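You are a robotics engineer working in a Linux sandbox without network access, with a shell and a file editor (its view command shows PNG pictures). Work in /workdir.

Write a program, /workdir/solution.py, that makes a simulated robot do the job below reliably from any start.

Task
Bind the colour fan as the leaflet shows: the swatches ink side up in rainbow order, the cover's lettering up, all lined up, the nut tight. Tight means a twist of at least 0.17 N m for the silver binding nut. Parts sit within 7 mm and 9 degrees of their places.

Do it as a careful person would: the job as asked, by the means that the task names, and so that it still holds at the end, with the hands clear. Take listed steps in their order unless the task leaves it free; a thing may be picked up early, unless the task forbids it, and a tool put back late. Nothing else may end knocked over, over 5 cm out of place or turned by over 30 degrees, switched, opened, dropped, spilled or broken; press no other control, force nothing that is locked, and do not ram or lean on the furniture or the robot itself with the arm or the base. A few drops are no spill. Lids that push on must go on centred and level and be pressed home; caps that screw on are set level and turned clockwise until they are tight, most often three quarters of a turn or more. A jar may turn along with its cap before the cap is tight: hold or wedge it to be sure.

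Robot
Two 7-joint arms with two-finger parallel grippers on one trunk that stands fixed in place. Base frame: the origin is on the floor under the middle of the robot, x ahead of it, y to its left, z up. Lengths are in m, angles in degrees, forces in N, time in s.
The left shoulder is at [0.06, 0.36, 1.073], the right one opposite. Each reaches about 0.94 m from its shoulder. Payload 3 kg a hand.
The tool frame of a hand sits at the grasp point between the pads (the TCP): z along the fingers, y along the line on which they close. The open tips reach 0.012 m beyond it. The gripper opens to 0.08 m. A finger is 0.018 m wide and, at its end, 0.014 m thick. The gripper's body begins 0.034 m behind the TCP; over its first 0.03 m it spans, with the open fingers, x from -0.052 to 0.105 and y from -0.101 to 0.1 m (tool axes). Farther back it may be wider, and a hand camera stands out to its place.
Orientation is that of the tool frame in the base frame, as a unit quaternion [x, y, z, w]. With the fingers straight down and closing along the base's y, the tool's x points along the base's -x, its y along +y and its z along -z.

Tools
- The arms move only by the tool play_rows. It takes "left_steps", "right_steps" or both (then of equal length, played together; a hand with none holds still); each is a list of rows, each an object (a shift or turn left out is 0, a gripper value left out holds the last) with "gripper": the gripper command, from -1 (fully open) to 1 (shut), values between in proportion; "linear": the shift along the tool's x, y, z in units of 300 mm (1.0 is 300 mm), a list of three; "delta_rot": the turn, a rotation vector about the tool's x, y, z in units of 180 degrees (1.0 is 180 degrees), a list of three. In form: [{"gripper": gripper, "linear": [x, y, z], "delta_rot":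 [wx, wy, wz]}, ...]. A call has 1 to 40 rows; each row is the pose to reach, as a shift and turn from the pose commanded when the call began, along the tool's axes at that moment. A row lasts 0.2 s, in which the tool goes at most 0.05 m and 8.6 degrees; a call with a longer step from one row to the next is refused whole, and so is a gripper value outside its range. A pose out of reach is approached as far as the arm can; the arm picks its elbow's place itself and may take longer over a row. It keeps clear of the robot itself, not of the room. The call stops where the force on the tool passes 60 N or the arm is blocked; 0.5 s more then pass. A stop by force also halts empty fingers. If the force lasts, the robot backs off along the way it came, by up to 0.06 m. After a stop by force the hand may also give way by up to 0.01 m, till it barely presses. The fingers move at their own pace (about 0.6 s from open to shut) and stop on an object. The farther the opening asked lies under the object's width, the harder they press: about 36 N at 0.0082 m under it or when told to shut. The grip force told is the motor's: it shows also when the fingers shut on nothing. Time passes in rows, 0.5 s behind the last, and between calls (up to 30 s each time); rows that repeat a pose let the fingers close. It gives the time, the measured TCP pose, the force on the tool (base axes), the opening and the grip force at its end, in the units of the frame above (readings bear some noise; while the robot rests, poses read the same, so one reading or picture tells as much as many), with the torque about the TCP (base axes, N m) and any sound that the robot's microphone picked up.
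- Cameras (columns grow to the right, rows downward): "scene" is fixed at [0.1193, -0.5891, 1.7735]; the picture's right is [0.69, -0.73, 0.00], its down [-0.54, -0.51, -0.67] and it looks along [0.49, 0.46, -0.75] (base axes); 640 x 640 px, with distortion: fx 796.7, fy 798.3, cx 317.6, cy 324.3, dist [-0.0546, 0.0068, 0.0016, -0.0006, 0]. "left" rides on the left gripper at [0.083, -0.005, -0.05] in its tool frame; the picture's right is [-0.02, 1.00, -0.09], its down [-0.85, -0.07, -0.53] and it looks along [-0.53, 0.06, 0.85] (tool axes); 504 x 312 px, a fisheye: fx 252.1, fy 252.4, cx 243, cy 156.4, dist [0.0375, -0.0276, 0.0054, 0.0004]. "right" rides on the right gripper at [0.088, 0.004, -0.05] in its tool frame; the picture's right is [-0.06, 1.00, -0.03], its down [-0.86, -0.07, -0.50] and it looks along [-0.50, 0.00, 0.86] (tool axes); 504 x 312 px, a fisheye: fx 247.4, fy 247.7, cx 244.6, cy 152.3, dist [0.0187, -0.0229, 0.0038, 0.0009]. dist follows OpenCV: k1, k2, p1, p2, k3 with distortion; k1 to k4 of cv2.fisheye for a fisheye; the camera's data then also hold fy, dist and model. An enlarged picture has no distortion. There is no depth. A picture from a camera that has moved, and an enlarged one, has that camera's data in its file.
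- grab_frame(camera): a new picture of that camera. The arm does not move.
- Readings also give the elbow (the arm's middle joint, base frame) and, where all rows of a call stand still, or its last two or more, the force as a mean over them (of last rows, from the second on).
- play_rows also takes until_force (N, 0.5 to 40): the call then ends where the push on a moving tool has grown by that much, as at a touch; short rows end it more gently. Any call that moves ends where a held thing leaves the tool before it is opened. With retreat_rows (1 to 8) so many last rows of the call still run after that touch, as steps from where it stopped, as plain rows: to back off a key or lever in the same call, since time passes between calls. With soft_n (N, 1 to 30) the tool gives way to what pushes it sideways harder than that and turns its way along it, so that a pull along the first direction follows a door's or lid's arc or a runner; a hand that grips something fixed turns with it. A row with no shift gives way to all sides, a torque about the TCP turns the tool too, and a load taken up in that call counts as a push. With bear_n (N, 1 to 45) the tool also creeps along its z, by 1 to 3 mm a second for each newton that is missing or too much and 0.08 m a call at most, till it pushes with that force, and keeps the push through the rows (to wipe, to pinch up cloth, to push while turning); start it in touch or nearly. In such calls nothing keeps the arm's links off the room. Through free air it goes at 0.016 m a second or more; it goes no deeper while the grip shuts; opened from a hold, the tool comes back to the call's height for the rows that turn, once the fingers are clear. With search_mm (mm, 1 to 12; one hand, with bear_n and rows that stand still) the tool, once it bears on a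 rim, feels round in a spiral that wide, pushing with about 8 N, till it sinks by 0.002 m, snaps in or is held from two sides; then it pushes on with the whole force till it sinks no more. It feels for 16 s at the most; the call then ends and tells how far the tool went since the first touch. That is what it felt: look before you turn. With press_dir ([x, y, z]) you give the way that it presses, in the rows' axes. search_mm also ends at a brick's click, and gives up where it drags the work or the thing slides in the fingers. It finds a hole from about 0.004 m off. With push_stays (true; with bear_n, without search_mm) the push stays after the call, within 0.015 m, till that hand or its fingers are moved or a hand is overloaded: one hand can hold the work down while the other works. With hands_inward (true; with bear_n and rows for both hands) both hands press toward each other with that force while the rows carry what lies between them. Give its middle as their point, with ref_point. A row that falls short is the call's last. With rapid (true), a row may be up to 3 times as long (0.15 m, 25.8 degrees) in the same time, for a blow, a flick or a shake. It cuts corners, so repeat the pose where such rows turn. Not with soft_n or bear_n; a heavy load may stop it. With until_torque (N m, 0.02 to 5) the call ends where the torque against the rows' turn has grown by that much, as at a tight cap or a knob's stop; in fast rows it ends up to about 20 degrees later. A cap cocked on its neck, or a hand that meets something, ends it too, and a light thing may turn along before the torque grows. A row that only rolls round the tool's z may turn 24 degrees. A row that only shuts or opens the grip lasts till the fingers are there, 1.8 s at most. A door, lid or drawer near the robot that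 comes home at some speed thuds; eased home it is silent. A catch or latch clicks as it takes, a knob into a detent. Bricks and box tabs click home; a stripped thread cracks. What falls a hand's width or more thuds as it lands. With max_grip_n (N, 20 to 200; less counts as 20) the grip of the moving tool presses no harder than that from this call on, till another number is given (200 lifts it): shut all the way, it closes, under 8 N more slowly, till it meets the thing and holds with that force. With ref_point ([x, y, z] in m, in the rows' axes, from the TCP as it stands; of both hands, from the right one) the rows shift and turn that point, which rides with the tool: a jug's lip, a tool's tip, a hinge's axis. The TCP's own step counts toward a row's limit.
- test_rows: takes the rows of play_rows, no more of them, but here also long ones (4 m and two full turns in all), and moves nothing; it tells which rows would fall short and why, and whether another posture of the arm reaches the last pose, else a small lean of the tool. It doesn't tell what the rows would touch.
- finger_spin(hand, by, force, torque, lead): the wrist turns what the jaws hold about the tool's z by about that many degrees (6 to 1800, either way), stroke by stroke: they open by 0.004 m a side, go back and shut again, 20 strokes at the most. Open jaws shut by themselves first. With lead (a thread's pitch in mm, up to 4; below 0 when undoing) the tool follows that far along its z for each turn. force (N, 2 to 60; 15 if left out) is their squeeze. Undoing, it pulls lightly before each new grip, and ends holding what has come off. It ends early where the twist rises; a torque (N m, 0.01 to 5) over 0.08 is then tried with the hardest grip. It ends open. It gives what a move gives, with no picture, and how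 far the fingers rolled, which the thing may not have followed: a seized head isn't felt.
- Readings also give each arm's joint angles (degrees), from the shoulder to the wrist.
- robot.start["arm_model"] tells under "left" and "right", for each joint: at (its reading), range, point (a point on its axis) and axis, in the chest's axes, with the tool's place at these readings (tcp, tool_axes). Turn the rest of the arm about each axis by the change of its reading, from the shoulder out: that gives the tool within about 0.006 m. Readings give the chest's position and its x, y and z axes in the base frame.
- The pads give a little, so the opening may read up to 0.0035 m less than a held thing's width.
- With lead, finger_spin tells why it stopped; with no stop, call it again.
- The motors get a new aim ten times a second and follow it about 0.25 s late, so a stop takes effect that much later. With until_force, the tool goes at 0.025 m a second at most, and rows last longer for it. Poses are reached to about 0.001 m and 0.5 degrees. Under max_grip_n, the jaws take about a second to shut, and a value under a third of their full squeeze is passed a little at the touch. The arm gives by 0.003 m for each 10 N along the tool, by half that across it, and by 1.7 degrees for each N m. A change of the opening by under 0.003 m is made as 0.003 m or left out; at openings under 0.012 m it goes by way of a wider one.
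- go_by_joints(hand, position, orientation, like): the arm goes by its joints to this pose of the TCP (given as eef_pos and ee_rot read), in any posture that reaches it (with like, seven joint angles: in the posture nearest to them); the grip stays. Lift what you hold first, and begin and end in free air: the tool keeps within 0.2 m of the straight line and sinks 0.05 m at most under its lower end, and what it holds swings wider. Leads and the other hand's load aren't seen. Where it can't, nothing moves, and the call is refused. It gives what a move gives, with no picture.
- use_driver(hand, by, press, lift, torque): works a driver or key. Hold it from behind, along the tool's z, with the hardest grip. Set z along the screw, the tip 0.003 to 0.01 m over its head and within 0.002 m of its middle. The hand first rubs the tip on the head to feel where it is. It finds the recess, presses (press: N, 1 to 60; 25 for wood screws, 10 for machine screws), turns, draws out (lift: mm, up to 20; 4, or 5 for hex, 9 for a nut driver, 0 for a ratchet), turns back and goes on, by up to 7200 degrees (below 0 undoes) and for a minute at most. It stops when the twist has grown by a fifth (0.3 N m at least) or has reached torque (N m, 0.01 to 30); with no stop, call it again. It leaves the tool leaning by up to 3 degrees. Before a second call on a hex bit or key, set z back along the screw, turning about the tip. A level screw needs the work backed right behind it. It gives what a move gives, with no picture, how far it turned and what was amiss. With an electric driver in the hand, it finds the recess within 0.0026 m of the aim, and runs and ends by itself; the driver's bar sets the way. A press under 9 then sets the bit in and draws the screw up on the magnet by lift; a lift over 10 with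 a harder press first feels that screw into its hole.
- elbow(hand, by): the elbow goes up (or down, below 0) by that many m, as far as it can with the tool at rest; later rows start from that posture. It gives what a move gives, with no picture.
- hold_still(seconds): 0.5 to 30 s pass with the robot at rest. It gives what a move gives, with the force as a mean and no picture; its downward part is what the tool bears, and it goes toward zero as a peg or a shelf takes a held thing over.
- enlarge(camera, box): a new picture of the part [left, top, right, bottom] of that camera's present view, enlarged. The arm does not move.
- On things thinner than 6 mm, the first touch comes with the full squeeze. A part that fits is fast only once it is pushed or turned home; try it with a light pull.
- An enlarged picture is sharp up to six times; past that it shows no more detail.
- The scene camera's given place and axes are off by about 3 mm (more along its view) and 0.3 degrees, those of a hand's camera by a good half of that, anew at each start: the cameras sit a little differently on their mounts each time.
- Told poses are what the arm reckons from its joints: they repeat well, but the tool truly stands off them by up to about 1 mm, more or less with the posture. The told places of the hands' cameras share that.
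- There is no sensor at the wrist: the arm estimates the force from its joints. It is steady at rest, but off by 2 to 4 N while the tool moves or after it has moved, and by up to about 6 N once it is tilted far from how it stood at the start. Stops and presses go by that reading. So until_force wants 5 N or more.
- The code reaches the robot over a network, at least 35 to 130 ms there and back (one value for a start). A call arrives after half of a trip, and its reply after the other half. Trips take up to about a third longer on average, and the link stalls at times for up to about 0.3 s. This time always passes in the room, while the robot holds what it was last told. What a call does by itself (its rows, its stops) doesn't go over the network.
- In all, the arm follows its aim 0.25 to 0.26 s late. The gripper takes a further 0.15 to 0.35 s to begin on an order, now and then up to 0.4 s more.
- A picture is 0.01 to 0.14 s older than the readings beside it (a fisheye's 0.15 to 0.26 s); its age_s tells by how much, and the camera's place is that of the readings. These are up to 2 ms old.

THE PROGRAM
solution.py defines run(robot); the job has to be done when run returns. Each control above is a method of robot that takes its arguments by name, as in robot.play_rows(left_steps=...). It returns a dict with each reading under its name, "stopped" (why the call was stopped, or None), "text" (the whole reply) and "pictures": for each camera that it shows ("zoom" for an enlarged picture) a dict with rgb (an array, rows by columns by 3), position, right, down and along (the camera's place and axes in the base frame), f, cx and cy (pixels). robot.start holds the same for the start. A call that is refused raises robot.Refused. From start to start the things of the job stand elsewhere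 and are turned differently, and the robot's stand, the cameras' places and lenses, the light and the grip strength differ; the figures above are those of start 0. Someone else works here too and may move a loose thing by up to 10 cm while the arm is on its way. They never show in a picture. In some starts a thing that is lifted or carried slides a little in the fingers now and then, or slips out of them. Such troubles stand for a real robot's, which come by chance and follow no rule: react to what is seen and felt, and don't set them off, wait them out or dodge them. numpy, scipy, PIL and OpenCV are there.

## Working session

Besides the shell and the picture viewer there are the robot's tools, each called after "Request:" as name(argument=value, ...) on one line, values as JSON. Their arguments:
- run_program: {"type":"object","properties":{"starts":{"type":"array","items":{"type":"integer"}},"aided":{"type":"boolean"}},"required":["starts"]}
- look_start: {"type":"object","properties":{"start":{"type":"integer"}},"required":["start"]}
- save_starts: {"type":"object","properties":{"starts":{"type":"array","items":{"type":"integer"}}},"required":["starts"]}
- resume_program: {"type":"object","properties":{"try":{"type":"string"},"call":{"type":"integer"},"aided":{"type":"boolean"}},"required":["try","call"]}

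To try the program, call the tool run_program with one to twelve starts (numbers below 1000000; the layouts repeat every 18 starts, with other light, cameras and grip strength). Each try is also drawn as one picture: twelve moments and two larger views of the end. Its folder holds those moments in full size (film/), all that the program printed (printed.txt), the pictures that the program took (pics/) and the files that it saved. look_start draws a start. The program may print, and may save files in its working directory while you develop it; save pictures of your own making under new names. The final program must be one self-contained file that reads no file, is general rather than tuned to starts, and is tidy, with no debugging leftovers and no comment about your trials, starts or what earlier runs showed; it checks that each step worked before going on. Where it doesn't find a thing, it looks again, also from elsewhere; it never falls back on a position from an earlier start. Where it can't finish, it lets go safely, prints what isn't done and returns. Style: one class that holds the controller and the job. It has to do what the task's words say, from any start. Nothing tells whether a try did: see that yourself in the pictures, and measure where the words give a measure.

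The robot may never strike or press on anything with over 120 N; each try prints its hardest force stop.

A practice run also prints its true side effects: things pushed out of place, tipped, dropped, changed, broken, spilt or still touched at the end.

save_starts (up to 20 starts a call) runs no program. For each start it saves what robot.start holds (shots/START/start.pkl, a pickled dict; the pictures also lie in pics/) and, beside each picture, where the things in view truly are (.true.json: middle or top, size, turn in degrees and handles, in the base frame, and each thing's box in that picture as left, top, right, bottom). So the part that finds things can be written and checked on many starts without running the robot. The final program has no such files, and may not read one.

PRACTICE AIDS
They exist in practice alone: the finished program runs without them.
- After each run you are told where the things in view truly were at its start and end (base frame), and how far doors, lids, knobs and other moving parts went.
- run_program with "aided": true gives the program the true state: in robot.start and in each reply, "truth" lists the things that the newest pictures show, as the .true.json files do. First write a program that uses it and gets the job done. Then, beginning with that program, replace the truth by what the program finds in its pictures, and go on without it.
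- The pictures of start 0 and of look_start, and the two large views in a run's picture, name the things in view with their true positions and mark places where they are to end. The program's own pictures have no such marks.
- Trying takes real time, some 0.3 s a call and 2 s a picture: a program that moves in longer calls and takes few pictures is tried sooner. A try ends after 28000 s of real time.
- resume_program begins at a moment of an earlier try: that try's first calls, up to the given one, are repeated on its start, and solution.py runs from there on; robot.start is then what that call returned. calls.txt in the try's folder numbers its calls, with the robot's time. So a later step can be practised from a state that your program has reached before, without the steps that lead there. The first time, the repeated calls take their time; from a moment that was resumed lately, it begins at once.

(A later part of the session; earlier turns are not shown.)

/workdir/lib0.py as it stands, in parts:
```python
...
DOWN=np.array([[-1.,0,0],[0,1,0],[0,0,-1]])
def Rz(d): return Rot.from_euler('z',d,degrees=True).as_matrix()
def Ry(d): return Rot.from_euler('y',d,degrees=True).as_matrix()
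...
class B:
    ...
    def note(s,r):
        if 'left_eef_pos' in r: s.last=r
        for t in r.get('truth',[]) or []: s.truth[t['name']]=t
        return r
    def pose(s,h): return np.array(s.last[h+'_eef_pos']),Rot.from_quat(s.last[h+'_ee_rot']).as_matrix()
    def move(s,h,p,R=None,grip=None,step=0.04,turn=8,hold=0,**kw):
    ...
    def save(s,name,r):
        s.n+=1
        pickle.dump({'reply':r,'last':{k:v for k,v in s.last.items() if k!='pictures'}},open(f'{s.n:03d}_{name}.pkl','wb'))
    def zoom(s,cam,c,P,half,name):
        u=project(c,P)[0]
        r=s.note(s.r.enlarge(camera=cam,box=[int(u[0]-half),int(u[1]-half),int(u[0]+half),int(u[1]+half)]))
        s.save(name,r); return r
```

Request:
run_program(starts=[0], aided=true)

```text
start 0: the program ran to its end; ended at 10 s after 16 calls; force stops 0; side effects: none; picture: runs/004_start0/film.png
truly, at the start (base frame, m): fan back cover middle [0.602, -0.249, 0.761], turned 33.0 degrees; purple swatch middle [0.76, -0.17, 0.753], turned -4.0 degrees; blue swatch middle [0.731, -0.387, 0.753], turned 177.0 degrees; teal swatch middle [0.747, -0.247, 0.753], turned 177.0 degrees; green swatch middle [0.751, 0.374, 0.753], turned -164.0 degrees; yellow swatch middle [0.74, 0.298, 0.753], turned -3.0 degrees; orange swatch middle [0.734, 0.154, 0.753], turned -11.0 degrees; red swatch middle [0.737, -0.312, 0.753], turned 170.0 degrees; fan front cover middle [0.739, 0.225, 0.753], turned -1.0 degrees; silver binding nut middle [0.721, 0.056, 0.747], turned -83.0 degrees; drying rack middle [0.747, 0.262, 0.744], turned -93.0 degrees
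truly, at the end (base frame, m): fan back cover middle [0.602, -0.249, 0.761], turned 33.0 degrees; purple swatch middle [0.76, -0.17, 0.753], turned -4.0 degrees; blue swatch middle [0.731, -0.387, 0.753], turned 177.0 degrees; teal swatch middle [0.747, -0.247, 0.753], turned 177.0 degrees; green swatch middle [0.751, 0.374, 0.753], turned -164.0 degrees; yellow swatch middle [0.74, 0.298, 0.753], turned -3.0 degrees; orange swatch middle [0.734, 0.154, 0.753], turned -11.0 degrees; red swatch middle [0.737, -0.312, 0.753], turned 170.0 degrees; fan front cover middle [0.739, 0.225, 0.753], turned -1.0 degrees; silver binding nut middle [0.721, 0.056, 0.747], turned -83.0 degrees; drying rack middle [0.747, 0.262, 0.744], turned -93.0 degrees; drying rack middle [0.749, -0.279, 0.744], turned -96.0 degrees; colour fan leaflet middle [0.988, -0.092, 0.881], turned -103.0 degrees
y([ 0.8634, -0.0678,  0.5   ]), 'along': array([ 0.5009, -0.0042, -0.8654]), 'f': 358.6, 'cx': 240.0, 'cy': 297.9, 'age_s': 0.223, 'rgb': (504, 504, 3)}
move left [0.671 0.056 0.847] err mm [-0.3  0.4 -1.2] deg 0.32 F [0.9, -1.0, 0.6] M [-0.05, -0.03, 0.01] w 0.08 0.1 None t 6.0
move left [0.671 0.056 0.787] err mm [ 1.3 -0.1  1.2] deg 0.38 F [0.6, -1.6, 0.8] M [0.07, 0.08, -0.1] w 0.08 0.1 None t 6.9
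move left [0.671 0.056 0.847] err mm [-1.4  0.2 -0.5] deg 0.26 F [0.6, -1.2, -0.4] M [0.27, 0.07, -0.17] w 0.08 0.1 None t 8.0
move left [0.739 0.225 0.853] err mm [ 0.9 -0.6  1.1] deg 0.16 F [0.0, -1.3, 0.1] M [0.03, 0.08, -0.11] w 0.08 0.2 None t 9.6
   stopped None
   text 'left hand would fall short: row 2, 3 (row 2: the arm is stretched; short by 0.004 m and 0.0 degrees; no clear posture reaches the last pose from here)'
   left hand would fall short 'row 2, 3 (row 2: the arm is stretched; short by 0.004 m and 0.0 degrees; no clear posture reaches the last pose from here)'
   truth [{'name': 'fan back cover', 'centre': [0.602, -0.249, 0.761], 'size': [0.124, 0.041, 0.046], 'yaw': 33.0, 'tilt': 0, 'foot_top_z': [0.738, 0.784]}, {'name': 'purple swatch', 'centre': [0.76, -0.17, 0.753], 'size': [0.124, 0.041, 0.003], 'yaw': -4.0, 'tilt': 0, 'foot_top_z': [0.751, 0.754]}, {'name': 'blue swatch', 'centre': [0.731, -0.387, 0.753], 'size': [0.124, 0.041, 0.003], 'yaw': 177.0, 'tilt': 0, 'foot_top_z': [0.751, 0.754]}, {'name': 'teal swatch', 'centre': [0.747, -0.247, 0.753], 'size': [0.124, 0.041, 0.003], 'yaw': 177.0, 'tilt': 0, 'foot_top_z': [0.751, 0.754]}, {'name': 'green swatch', 'centre': [0.751, 0.374, 0.753], 'size': [0.124, 0.041, 0.003], 'yaw': -164.0, 'tilt': 0, 'foot_top_z': [0.751, 0.754]}, {'name': 'yellow swatch', 'centre': [0.74, 0.298, 0.753], 'size': [0.124, 0.041, 0.003], 'yaw': -3.0, 'tilt': 0, 'foot_top_z': [0.751, 0.754]}, {'name': 'orange swatch', 'centre': [0.734, 0.154, 0.753], 'size': [0.124, 0.041, 0.003], 'yaw': -11.0, 'tilt': 0, 'foot_top_z': [0.751, 0.754]}, {'name': 'red swatch', 'centre': [0.737, -0.312, 0.753], 'size': [0.124, 0.041, 0.003], 'yaw': 170.0, 'tilt': 0, 'foot_top_z': [0.751, 0.754]}, {'name': 'fan front cover', 'centre': [0.739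, 0.225, 0.753], 'size': [0.124, 0.041, 0.004], 'yaw': -1.0, 'tilt': 0, 'foot_top_z': [0.751, 0.755]}, {'name': 'silver binding nut', 'centre': [0.721, 0.056, 0.747], 'size': [0.026, 0.026, 0.019], 'yaw': -83.0, 'tilt': 0, 'foot_top_z': [0.738, 0.756]}, {'name': 'drying rack', 'centre': [0.747
```

```bash
cd /workdir; ls -R runs/004_start0; cut -c1-700 runs/004_start0/printed.txt | grep -v truth; cat runs/004_start0/calls.txt | cut -c1-200
```

```text
runs/004_start0:
001_r.pkl
002_back.pkl
003_post.pkl
004_l.pkl
005_nut.pkl
006_l.pkl
007_cover.pkl
calls.txt
film
film.png
pics
printed.txt
solution.py

runs/004_start0/film:
00_0s.png
01_0s.png
02_0s.png
03_6s.png
04_6s.png
05_6s.png
06_6s.png
07_6s.png
08_6s.png
09_10s.png
10_10s.png
11_10s.png

runs/004_start0/pics:
000_left.json
000_left.png
000_right.json
000_right.png
000_scene.json
000_scene.png
001_zoom.json
001_zoom.png
003_right.json
003_right.png
004_zoom.json
004_zoom.png
005_zoom.json
005_zoom.png
006_zoom.json
006_zoom.png
007_zoom.json
007_zoom.png
011_left.json
011_left.png
012_zoom.json
012_zoom.png
015_left.json
015_left.png
016_zoom.json
016_zoom.png
['Refused', '__class__', '__copy__', '__deepcopy__', '__delattr__', '__dict__', '__dir__', '__doc__', '__eq__', '__firstlineno__', '__format__', '__ge__', '__getattr__', '__getattribute__', '__getstate__', '__gt__', '__hash__', '__init__', '__init_subclass__', '__le__', '__lt__', '__module__', '__ne__', '__new__', '__reduce__', '__reduce_ex__', '__repr__', '__setattr__', '__sizeof__', '__static_attributes__', '__str__', '__subclasshook__', '__weakref__', '_answer', '_n', 'start']
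   stopped None
   text '1.92 times; it has an f, cx and cy of its own'
   1.92 times; it has an f, cx and cy of its own ''
  pic zoom {'position': array([ 0.1193, -0.5891,  1.7735]), 'right': array([ 0.6854, -0.7281,  0.    ]), 'down': array([-0.5427, -0.5109, -0.6667]), 'along': array([ 0.4854,  0.457 , -0.7454]), 'f': 1528.6, 'cx': 23.3, 'cy': 455.5, 'age_s': 0.048, 'rgb': (640, 640, 3)}
move right [ 0.602 -0.249  0.881] err mm [-0.2  0.  -0.4] deg 0.28 F [-0.8, -1.6, -1.0] M [0.07, -0.05, -0.24] w 0.08 0.0 None t 3.5
   stopped None
   text "clock: 3.5\nleft_eef_pos: [0.5059, 0.1511, 1.0686]\nleft_ee_rot: [-0.002, 1.0, -0.001, 0.0]\nleft_contact_force: [-0.4, -1.3, 0.6]\nleft_moment: [0.12, -0.08, -0.02]\nleft_width: 0.08\nleft_grasp_force: 0.1\nleft_joint angles: [19.3, -9.1, 5.5, 129.4, 1.1, 59.7, 24.4]\nleft_elbow: [0.086, 0.3422, 1.398]\nright_eef_pos: [0.6018, -0.249, 0.8806]\nright_ee_rot: [0.001, 1.0, -0.002, -0.001]\nright_contact_force: [-0.8, -1.6, -1.0]\nright_moment: [0.07, -0.05, -0.24]\nright_width: 0.08\nright_grasp_force: 0.0\nright_joint angles: [-5.9, 18.2, 17.3, 126.5, -9.2, 36.6, 18.1]\nright_elbow: [0.235, -0.3529, 1.3491]\nright joints allow a turn about the tool's z of: [110.0, -260.0]\nchest posi
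   clock 3.5
   left_eef_pos [0.5059, 0.1511, 1.0686]
   left_ee_rot [-0.002, 1.0, -0.001, 0.0]
   left_contact_force [-0.4, -1.3, 0.6]
   left_moment [0.12, -0.08, -0.02]
   left_width 0.08
   left_grasp_force 0.1
   left_joint angles [19.3, -9.1, 5.5, 129.4, 1.1, 59.7, 24.4]
   left_elbow [0.086, 0.3422, 1.398]
   right_eef_pos [0.6018, -0.249, 0.8806]
   right_ee_rot [0.001, 1.0, -0.002, -0.001]
   right_contact_force [-0.8, -1.6, -1.0]
   right_moment [0.07, -0.05, -0.24]
   right_width 0.08
   right_grasp_force 0.0
   right_joint angles [-5.9, 18.2, 17.3, 126.5, -9.2, 36.6, 18.1]
   right_elbow [0.235, -0.3529, 1.3491]
   right joints allow a turn about the tool's z of [110.0, -260.0]
   chest position [-0.0002, -0.0003, 1.0731]
   chest axes [[1.0, 0.0001, 0.0001], [-0.0001, 1.0, 0.0002], [-0.0001, -0.0002, 1.0]]
   stopped None
   text 'taken'
   taken ''
  pic right {'position': array([ 0.5144, -0.2448,  0.9298]), 'right': array([0.0614, 0.9977, 0.0288]), 'down': array([ 0.8639, -0.0676,  0.4991]), 'along': array([ 0.4999, -0.0057, -0.8661]), 'f': 247.4, 'cx': 244.6, 'cy': 152.3, 'fy': 247.7, 'dist': array([ 0.0187, -0.0229,  0.0038,  0.0009]), 'model': 'fisheye', 'age_s': 0.198, 'rgb': (312, 504, 3)}
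   stopped None
   text '2.21 times; it has an f, cx and cy of its own'
   2.21 times; it has an f, cx and cy of its own ''
  pic zoom {'position': array([ 0.5144, -0.2445,  0.9297]), 'right': array([0.0603, 0.9978, 0.0295]), 'down': array([ 0.8639, -0.067 ,  0.4993]), 'along': array([ 0.5002, -0.0046, -0.8659]), 'f': 547.9, 'cx': 267.7, 'cy': 283.5, 'age_s': 0.201, 'rgb': (504, 504, 3)}
   stopped None
   text '0.47 times; it has an f, cx and cy of its own'
   0.47 times; it has an f, cx and cy of its own ''
  pic zoom {'position': array([ 0.5143, -0.245 ,  0.9297]), 'right': array([0.0604, 0.9978, 0.0302]), 'down': array([ 0.8635, -0.0674,  0.4998]), 'along': array([ 0.5007, -0.0041, -0.8656]), 'f': 117.5, 'cx': 251.8, 'cy': 251.8, 'age_s': 0.197, 'rgb': (504, 504, 3)}
   stopped None
   text '1.45 times; it has an f, cx and cy of its own'
   1.45 times; it has an f, cx and cy of its own ''
  pic zoom {'position': array([ 0.514 , -0.2448,  0.9298]), 'right': array([0.0608, 0.9976, 0.0304]), 'down': array([ 0.8634, -0.0678,  0.5   ]), 'along': array([ 0.5009, -0.0042, -0.8654]), 'f': 358.6, 'cx': 240.0, 'cy': 297.9, 'age_s': 0.223, 'rgb': (504, 504, 3)}
move left [0.671 0.056 0.847] err mm [-0.3  0.4 -1.2] deg 0.32 F [0.9, -1.0, 0.6] M [-0.05, -0.03, 0.01] w 0.08 0.1 None t 6.0
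move left [0.671 0.056 0.787] err mm [ 1.3 -0.1  1.2] deg 0.38 F [0.6, -1.6, 0.8] M [0.07, 0.08, -0.1] w 0.08 0.1 None t 6.9
move left [0.671 0.056 0.847] err mm [-1.4  0.2 -0.5] deg 0.26 F [0.6, -1.2, -0.4] M [0.27, 0.07, -0.17] w 0.08 0.1 None t 8.0
move left [0.739 0.225 0.853] err mm [ 0.9 -0.6  1.1] deg 0.16 F [0.0, -1.3, 0.1] M [0.03, 0.08, -0.11] w 0.08 0.2 None t 9.6
   stopped None
   text 'left hand would fall short: row 2, 3 (row 2: the arm is stretched; short by 0.004 m and 0.0 degrees; no clear posture reaches the last pose from here)'
   left hand would fall short 'row 2, 3 (row 2: the arm is stretched; short by 0.004 m and 0.0 degrees; no clear posture reaches the last pose from here)'
1 0.1 s enlarge
2 3.5 s play_rows
3 3.5 s grab_frame
4 3.6 s enlarge
5 3.6 s enlarge
6 3.7 s enlarge
7 3.8 s enlarge
8 6.0 s play_rows
9 6.9 s play_rows
10 7.0 s grab_frame
11 7.0 s enlarge
12 8.0 s play_rows
13 9.6 s play_rows
14 9.7 s grab_frame
15 9.7 s enlarge
16 9.8 s test_rows
```

```bash
cd /workdir; cat > mont.py <<'E'
import sys,cv2,numpy as np
def mont(ims,cols=3,size=504,labels=None):
    out=[]
    for i,im in enumerate(ims):
        s=size/max(im.shape[:2]); im=cv2.resize(im,None,fx=s,fy=s,interpolation=cv2.INTER_AREA if s<1 else cv2.INTER_CUBIC)
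        if im.ndim==2: im=np.dstack([im]*3)
        c=np.zeros((size,size,3),np.uint8); c[:im.shape[0],:im.shape[1]]=im[:size,:size]
        if labels: cv2.putText(c,str(labels[i]),(4,14),0,0.45,(0,0,0),3); cv2.putText(c,str(labels[i]),(4,14),0,0.45,(0,255,255),1)
        out.append(c)
    while len(out)%cols: out.append(np.zeros((size,size,3),np.uint8))
    return np.vstack([np.hstack(out[i:i+cols]) for i in range(0,len(out),cols)])
if __name__=='__main__':
    cols,size=int(sys.argv[1]),int(sys.argv[2]); fs=sys.argv[3:]
    cv2.imwrite('view/m.png',mont([cv2.imread(f) for f in fs],cols,size,[f.split('/')[-1] for f in fs]))
E
P=runs/004_start0/pics; python3 mont.py 3 504 $P/003_right.png $P/004_zoom.png $P/005_zoom.png $P/006_zoom.png $P/012_zoom.png $P/016_zoom.png
```

```text
(no output)
```

View /workdir/view/m.png

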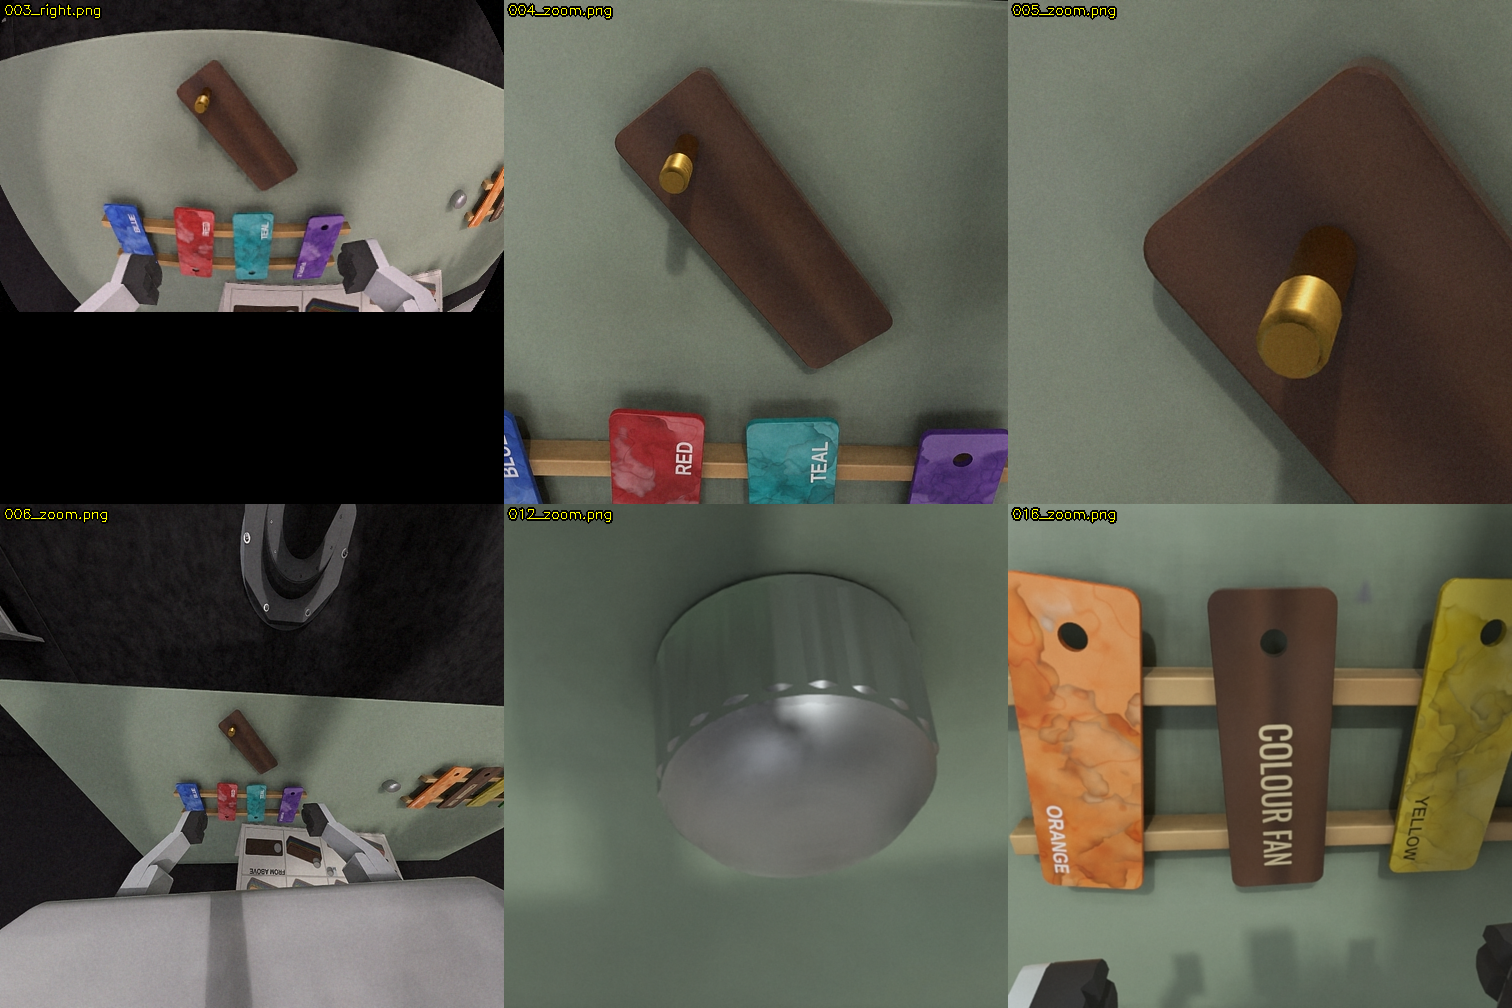

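View /workdir/runs/004_start0/pics/001_zoom.png

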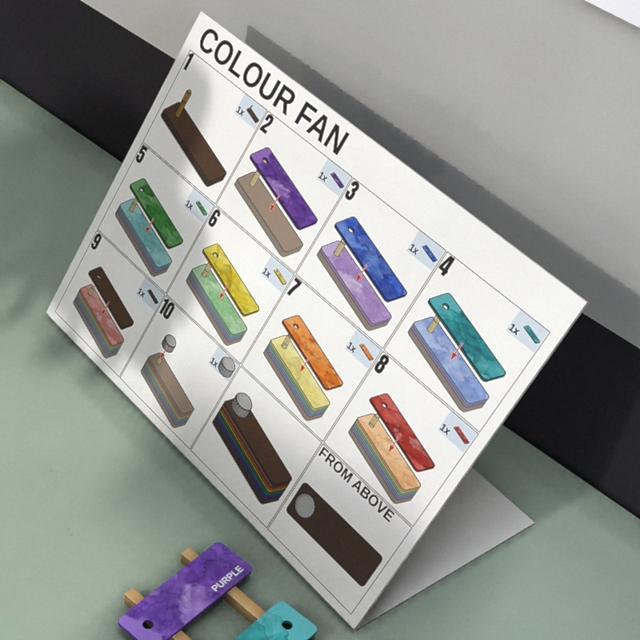

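```bash
cd /workdir; cat lib0.py > solution.py; cat >> solution.py <<'E'
def run(robot):
    b=B(robot)
    T=b.truth
    # right camera looks along +y at the left hand
    Rr=Rz(90)@Ry(-60)@DOWN
    b.move('right',[0.5,-0.3,1.05],DOWN)
    b.move('right',[0.5,-0.1,1.10],Rr,hold=2)
    for yaw,g in ((0,0.08),(-90,0.08),(-90,0.04),(-180,0.0)):
        b.move('left',[0.5,0.3,1.03],Rz(yaw)@DOWN,grip=g,hold=4)
        r=b.note(robot.grab_frame(camera='right')); c=r['pictures']['right']
        b.zoom('right',c,np.array([0.5,0.3,1.12]),75,'hand')
        b.zoom('right',c,np.array([0.5,0.3,1.04]),35,'fing')
    b.move('left',[0.5,0.3,1.03],DOWN,grip=0.08)
    b.move('right',[0.5,-0.25,1.0],DOWN)
    bc=np.array(T['fan back cover']['centre']); y=T['fan back cover']['yaw']; zt=T['fan back cover']['foot_top_z'][0]
    R=Rz(y)@DOWN
    b.move('right',[bc[0],bc[1],zt+0.1],R,grip=0.06)
    b.move('right',[bc[0],bc[1],zt+0.025],R,hold=2)
    b.move('right',[bc[0],bc[1],zt+0.005],R,until_force=6,step=0.002)
    r=b.note(robot.hold_still(seconds=0.5)); print(r['right_eef_pos'],r['right_contact_force'])
    b.move('right',[bc[0],bc[1],zt+0.0135],R,hold=2)
    b.move('right',[bc[0],bc[1],zt+0.0135],R,hold=2)
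    r=b.note(robot.play_rows(right_steps=[{'gripper':1}],max_grip_n=30)); print(r['text'][400:])
    b.move('right',[bc[0],bc[1],zt+0.08],R)
    b.save('held',robot.enlarge(camera='right',box=[94,0,394,300]))
    b.move('right',[0.63,-0.03,zt+0.08],DOWN)
    b.move('right',[0.63,-0.03,zt+0.02],DOWN)
    b.move('right',[0.63,-0.03,zt+0.010],DOWN,until_force=5,step=0.002)
    r=b.note(robot.play_rows(right_steps=[{'gripper':-0.5}])); print(r['right_width'],r['clock'])
    b.move('right',[0.63,-0.03,zt+0.08],DOWN)
    b.save('put',robot.enlarge(camera='right',box=[94,0,394,300]))
E
```

```text
(no output)
```

Request:
run_program(starts=[0], aided=true)

```text
start 0: the program ran to its end; ended at 45 s after 35 calls; force stops 0; side effects: none; picture: runs/005_start0/film.png
truly, at the start (base frame, m): fan back cover middle [0.602, -0.249, 0.761], turned 33.0 degrees; purple swatch middle [0.76, -0.17, 0.753], turned -4.0 degrees; blue swatch middle [0.731, -0.387, 0.753], turned 177.0 degrees; teal swatch middle [0.747, -0.247, 0.753], turned 177.0 degrees; green swatch middle [0.751, 0.374, 0.753], turned -164.0 degrees; yellow swatch middle [0.74, 0.298, 0.753], turned -3.0 degrees; orange swatch middle [0.734, 0.154, 0.753], turned -11.0 degrees; red swatch middle [0.737, -0.312, 0.753], turned 170.0 degrees; fan front cover middle [0.739, 0.225, 0.753], turned -1.0 degrees; silver binding nut middle [0.721, 0.056, 0.747], turned -83.0 degrees; drying rack middle [0.747, 0.262, 0.744], turned -93.0 degrees
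truly, at the end (base frame, m): fan back cover middle [0.629, -0.03, 0.761], turned 0.0 degrees; purple swatch middle [0.76, -0.17, 0.753], turned -4.0 degrees; blue swatch middle [0.731, -0.387, 0.753], turned 177.0 degrees; teal swatch middle [0.747, -0.247, 0.753], turned 177.0 degrees; green swatch middle [0.751, 0.374, 0.753], turned -164.0 degrees; yellow swatch middle [0.74, 0.298, 0.753], turned -3.0 degrees; orange swatch middle [0.734, 0.154, 0.753], turned -11.0 degrees; red swatch middle [0.737, -0.312, 0.753], turned 170.0 degrees; fan front cover middle [0.739, 0.225, 0.753], turned -1.0 degrees; silver binding nut middle [0.721, 0.056, 0.747], turned -83.0 degrees; drying rack middle [0.749, -0.279, 0.744], turned -96.0 degrees; drying rack middle [0.747, 0.262, 0.744], turned -93.0 degrees; colour fan leaflet middle [0.988, -0.092, 0.881], turned -103.0 degrees
.2] deg 0.47 F [-0.2, -0.9, -0.6] M [0.18, -0.01, 0.02] w 0.0 28.2 None t 18.7
move left [0.5  0.3  1.03] err mm [0.  0.3 0. ] deg 0.41 F [0.2, -0.8, -0.3] M [0.11, 0.13, 0.04] w 0.0796 0.0 None t 24.0
move right [ 0.5  -0.25  1.  ] err mm [ 0.1  0.2 -0.8] deg 0.26 F [-0.3, -1.1, 0.3] M [0.16, -0.1, 0.07] w 0.08 0.0 None t 27.4
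move right [ 0.602 -0.249  0.838] err mm [0.5 0.9 0.2] deg 0.42 F [-1.6, -1.6, -0.9] M [0.08, -0.23, 0.02] w 0.06 0.1 None t 29.0
move right [ 0.602 -0.249  0.763] err mm [ 0.1 -0.8  0.6] deg 0.43 F [-1.2, -2.1, -2.3] M [0.32, -0.25, -0.09] w 0.06 0.1 None t 30.3
move right [ 0.602 -0.249  0.743] err mm [0.2 0.5 7. ] deg 0.38 F [-1.6, -1.6, -0.6] M [0.16, -0.07, -0.07] w 0.06 0.1 stopped in row 9 (right hand): the force on the tool changed by as much as was asked; the commanded pose now lies on the row's line, as far along as the tool got t 32.7
[0.6022, -0.2486, 0.7501] [-1.4, -1.7, -0.5]
move right [ 0.602  -0.249   0.7515] err mm [-0.8 -1.  -0.2] deg 0.27 F [-1.2, -0.5, -1.6] M [0.08, -0.21, -0.14] w 0.06 0.0 None t 34.9
move right [ 0.602  -0.249   0.7515] err mm [ 0.7  0.3 -0.1] deg 0.27 F [-0.3, -1.4, -2.0] M [0.01, -0.1, -0.22] w 0.06 0.1 None t 36.0
2, 0.96, 0.0, -0.001]
right_contact_force: [-1.0, -1.6, -1.5]
right_mean force: [-0.93, -1.52, -1.55]
right_moment: [0.02, -0.16, -0.15]
right_width: 0.0405
right_grasp_force: 28.2
right_joint angles: [-7.4, 36.7, 16.6, 122.6, -24.8, 24.1, -3.8]
right_elbow: [0.313, -0.3689, 1.279]
right joints allow a turn about the tool's z of: [180.0, -230.0]
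chest position: [-0.0001, -0.0001, 1.0731]
chest axes: [[1.0, 0.0, 0.0], [0.0, 1.0, 0.0], [0.0, 0.0, 1.0]]
move right [ 0.602 -0.249  0.818] err mm [-0.6  0.   0.5] deg 0.34 F [0.3, -2.1, -2.4] M [0.27, 0.02, -0.16] w 0.0405 28.5 None t 38.6
move right [ 0.63  -0.03   0.818] err mm [ 0.9 -0.3  0.3] deg 0.34 F [0.2, -1.7, -1.9] M [0.24, 0.08, 0.07] w 0.0405 28.5 None t 40.4
move right [ 0.63  -0.03   0.758] err mm [-0.5  0.   0.4] deg 0.28 F [-0.1, -0.1, -0.9] M [-0.02, 0.09, -0.04] w 0.0405 28.5 None t 41.4
move right [ 0.63  -0.03   0.748] err mm [-0.1  0.7  3.5] deg 0.4 F [-1.3, -0.9, -2.1] M [0.09, -0.13, 0.02] w 0.0405 28.5 stopped in row 6 (right hand): the force on the tool changed by as much as was asked; the commanded pose now lies on the row's line, as far along as the tool got t 43.1
0.0604 44.3
move right [ 0.63  -0.03   0.818] err mm [-0.4 -0.1 -0.5] deg 0.43 F [-0.6, -2.0, -1.1] M [0.18, -0.07, -0.1] w 0.0604 0.0 None t 45.3
```

```bash
cd /workdir; P=runs/005_start0/pics; head -8 runs/005_start0/printed.txt; python3 mont.py 4 480 $P/*zoom.png
```

```text
move right [ 0.5  -0.3   1.05] err mm [-0.2  0.9 -0.6] deg 0.23 F [0.2, -1.6, 0.2] M [0.2, -0.17, -0.28] w 0.08 0.0 None t 3.0
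move right [ 0.5 -0.1  1.1] err mm [-0.1 -1.1  2. ] deg 0.12 F [-0.5, -1.8, -1.0] M [0.29, -0.14, 0.16] w 0.08 0.2 None t 6.7
move left [0.5  0.3  1.03] err mm [ 0.1 -0.2 -0.3] deg 0.26 F [1.0, -1.0, -0.3] M [0.28, 0.14, -0.02] w 0.08 0.1 None t 8.9
move left [0.5  0.3  1.03] err mm [-0.3  0.   0.2] deg 0.23 F [0.3, -1.5, 0.3] M [0.16, 0.15, -0.04] w 0.08 0.1 None t 12.9
move left [0.5  0.3  1.03] err mm [-0.3  0.   0.2] deg 0.23 F [0.2, -1.7, 0.4] M [0.17, 0.13, -0.05] w 0.0401 0.0 None t 14.7
move left [0.5  0.3  1.03] err mm [ 0.5 -0.1 -0.2] deg 0.47 F [-0.2, -0.9, -0.6] M [0.18, -0.01, 0.02] w 0.0 28.2 None t 18.7
move left [0.5  0.3  1.03] err mm [0.  0.3 0. ] deg 0.41 F [0.2, -0.8, -0.3] M [0.11, 0.13, 0.04] w 0.0796 0.0 None t 24.0
move right [ 0.5  -0.25  1.  ] err mm [ 0.1  0.2 -0.8] deg 0.26 F [-0.3, -1.1, 0.3] M [0.16, -0.1, 0.07] w 0.08 0.0 None t 27.4
```

View /workdir/view/m.png

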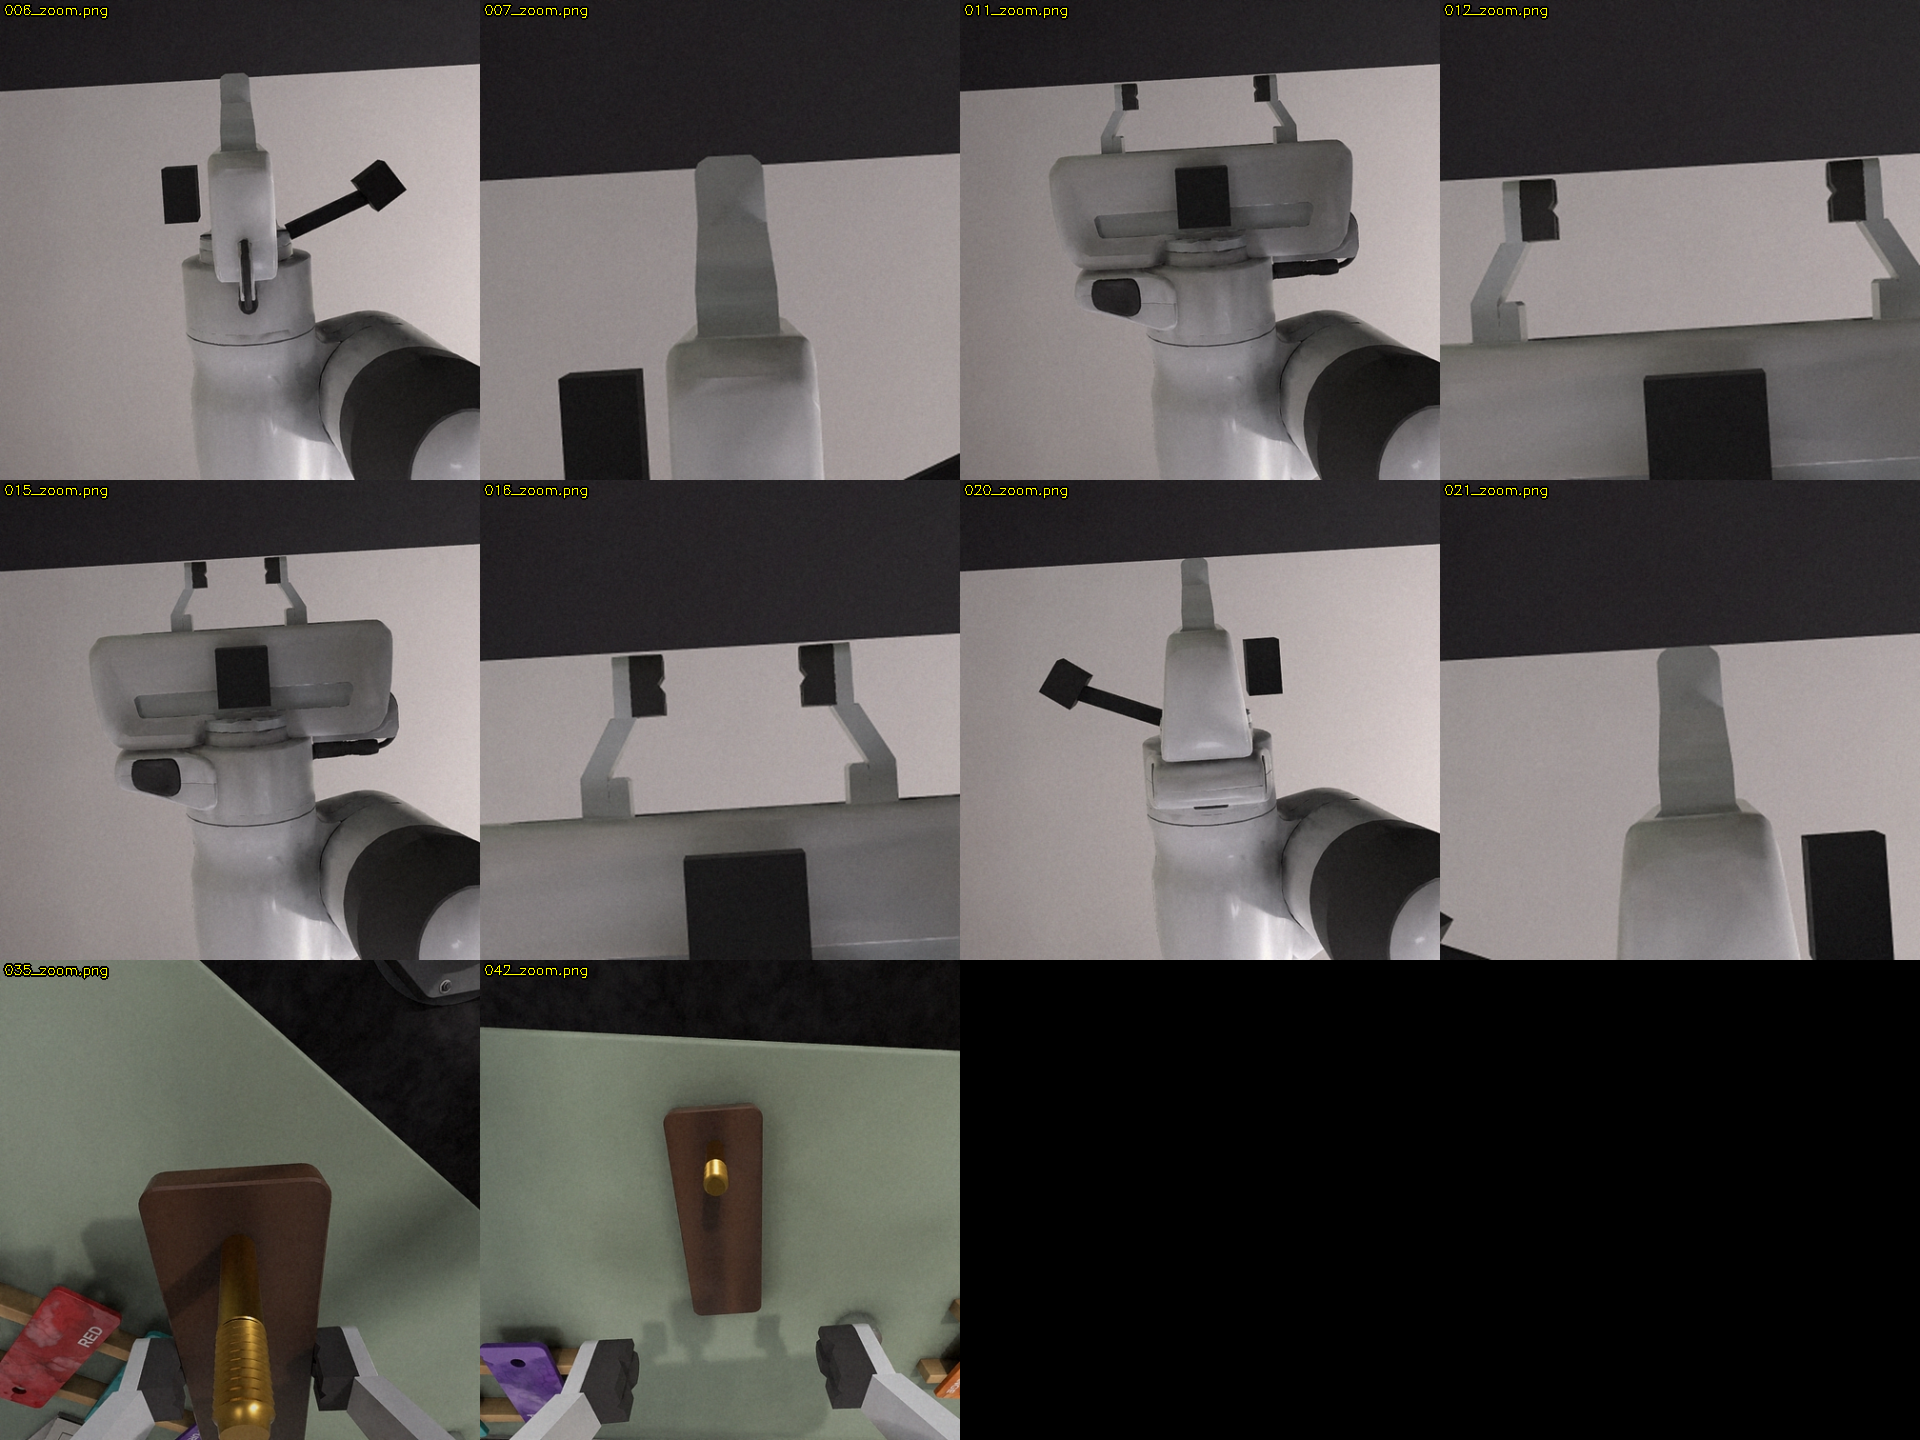

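```bash
cd /workdir; cat lib0.py > solution.py; cat >> solution.py <<'E'
def run(robot):
    b=B(robot)
    h='left'
    cp,cR=b.pose(h)
    def go(p,R=None,step=0.04,hold=0,tag=''):
        nonlocal cp,cR
        if R is None: R=cR
        p=np.array(p)
        d=cR.T@(p-cp); w=Rot.from_matrix(cR.T@R).as_rotvec()
        n=int(max(1,np.ceil(np.linalg.norm(d)/step-1e-6),np.ceil(np.degrees(np.linalg.norm(w))/8)))
        rows=[{'linear':list(d*i/n/0.3),'delta_rot':list(w*i/n/np.pi)} for i in list(range(1,n+1))+[n]*hold]
        r=b.note(robot.play_rows(left_steps=rows))
        dd=p-cp; cp,cR=p,R
        p1,R1=b.pose(h)
        print(tag,'d',np.round(dd*1e3,1),'e',np.round((p1-cp)*1e3,1),'rot',np.round(np.degrees(Rot.from_matrix(R1@cR.T).as_rotvec()),2),r['left_contact_force'],r['clock'])
    P=np.array([0.66,0.0,0.85])
    go(P,DOWN)
    for i in range(3): go(cp,tag='still')
    for i in range(2):
        r=b.note(robot.hold_still(seconds=1)); print('hold',np.round((b.pose(h)[0]-cp)*1e3,1))
    go(cp+[0,0,-0.03],step=0.01)
    for i in range(2): go(cp,tag='still')
    for i in range(4): go(cp+[0,0,-0.002])
    for i in range(4): go(cp+[0.0005,0,0])
    for i in range(4): go(cp+[-0.0005,0,0])
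    for i in range(4): go(cp+[0,0.0005,0])
    for i in range(4): go(cp+[0,-0.0005,0])
    for i in range(4): go(cp+[0,0,-0.001])
    for i in range(3): go(cp+[0,0,0.002])
    for i in range(3): go(cp+[0,0,-0.002])
    for i in range(2):
        go(cp+[0,0,0.03]); go(cp+[0.03,0.1,0]); go(cp-[0.03,0.1,0]); go(cp+[0,0,-0.02],step=0.01); go(cp+[0,0,-0.005],step=0.002);go(cp+[0,0,-0.005],step=0.002)
E
```

```text
(no output)
```

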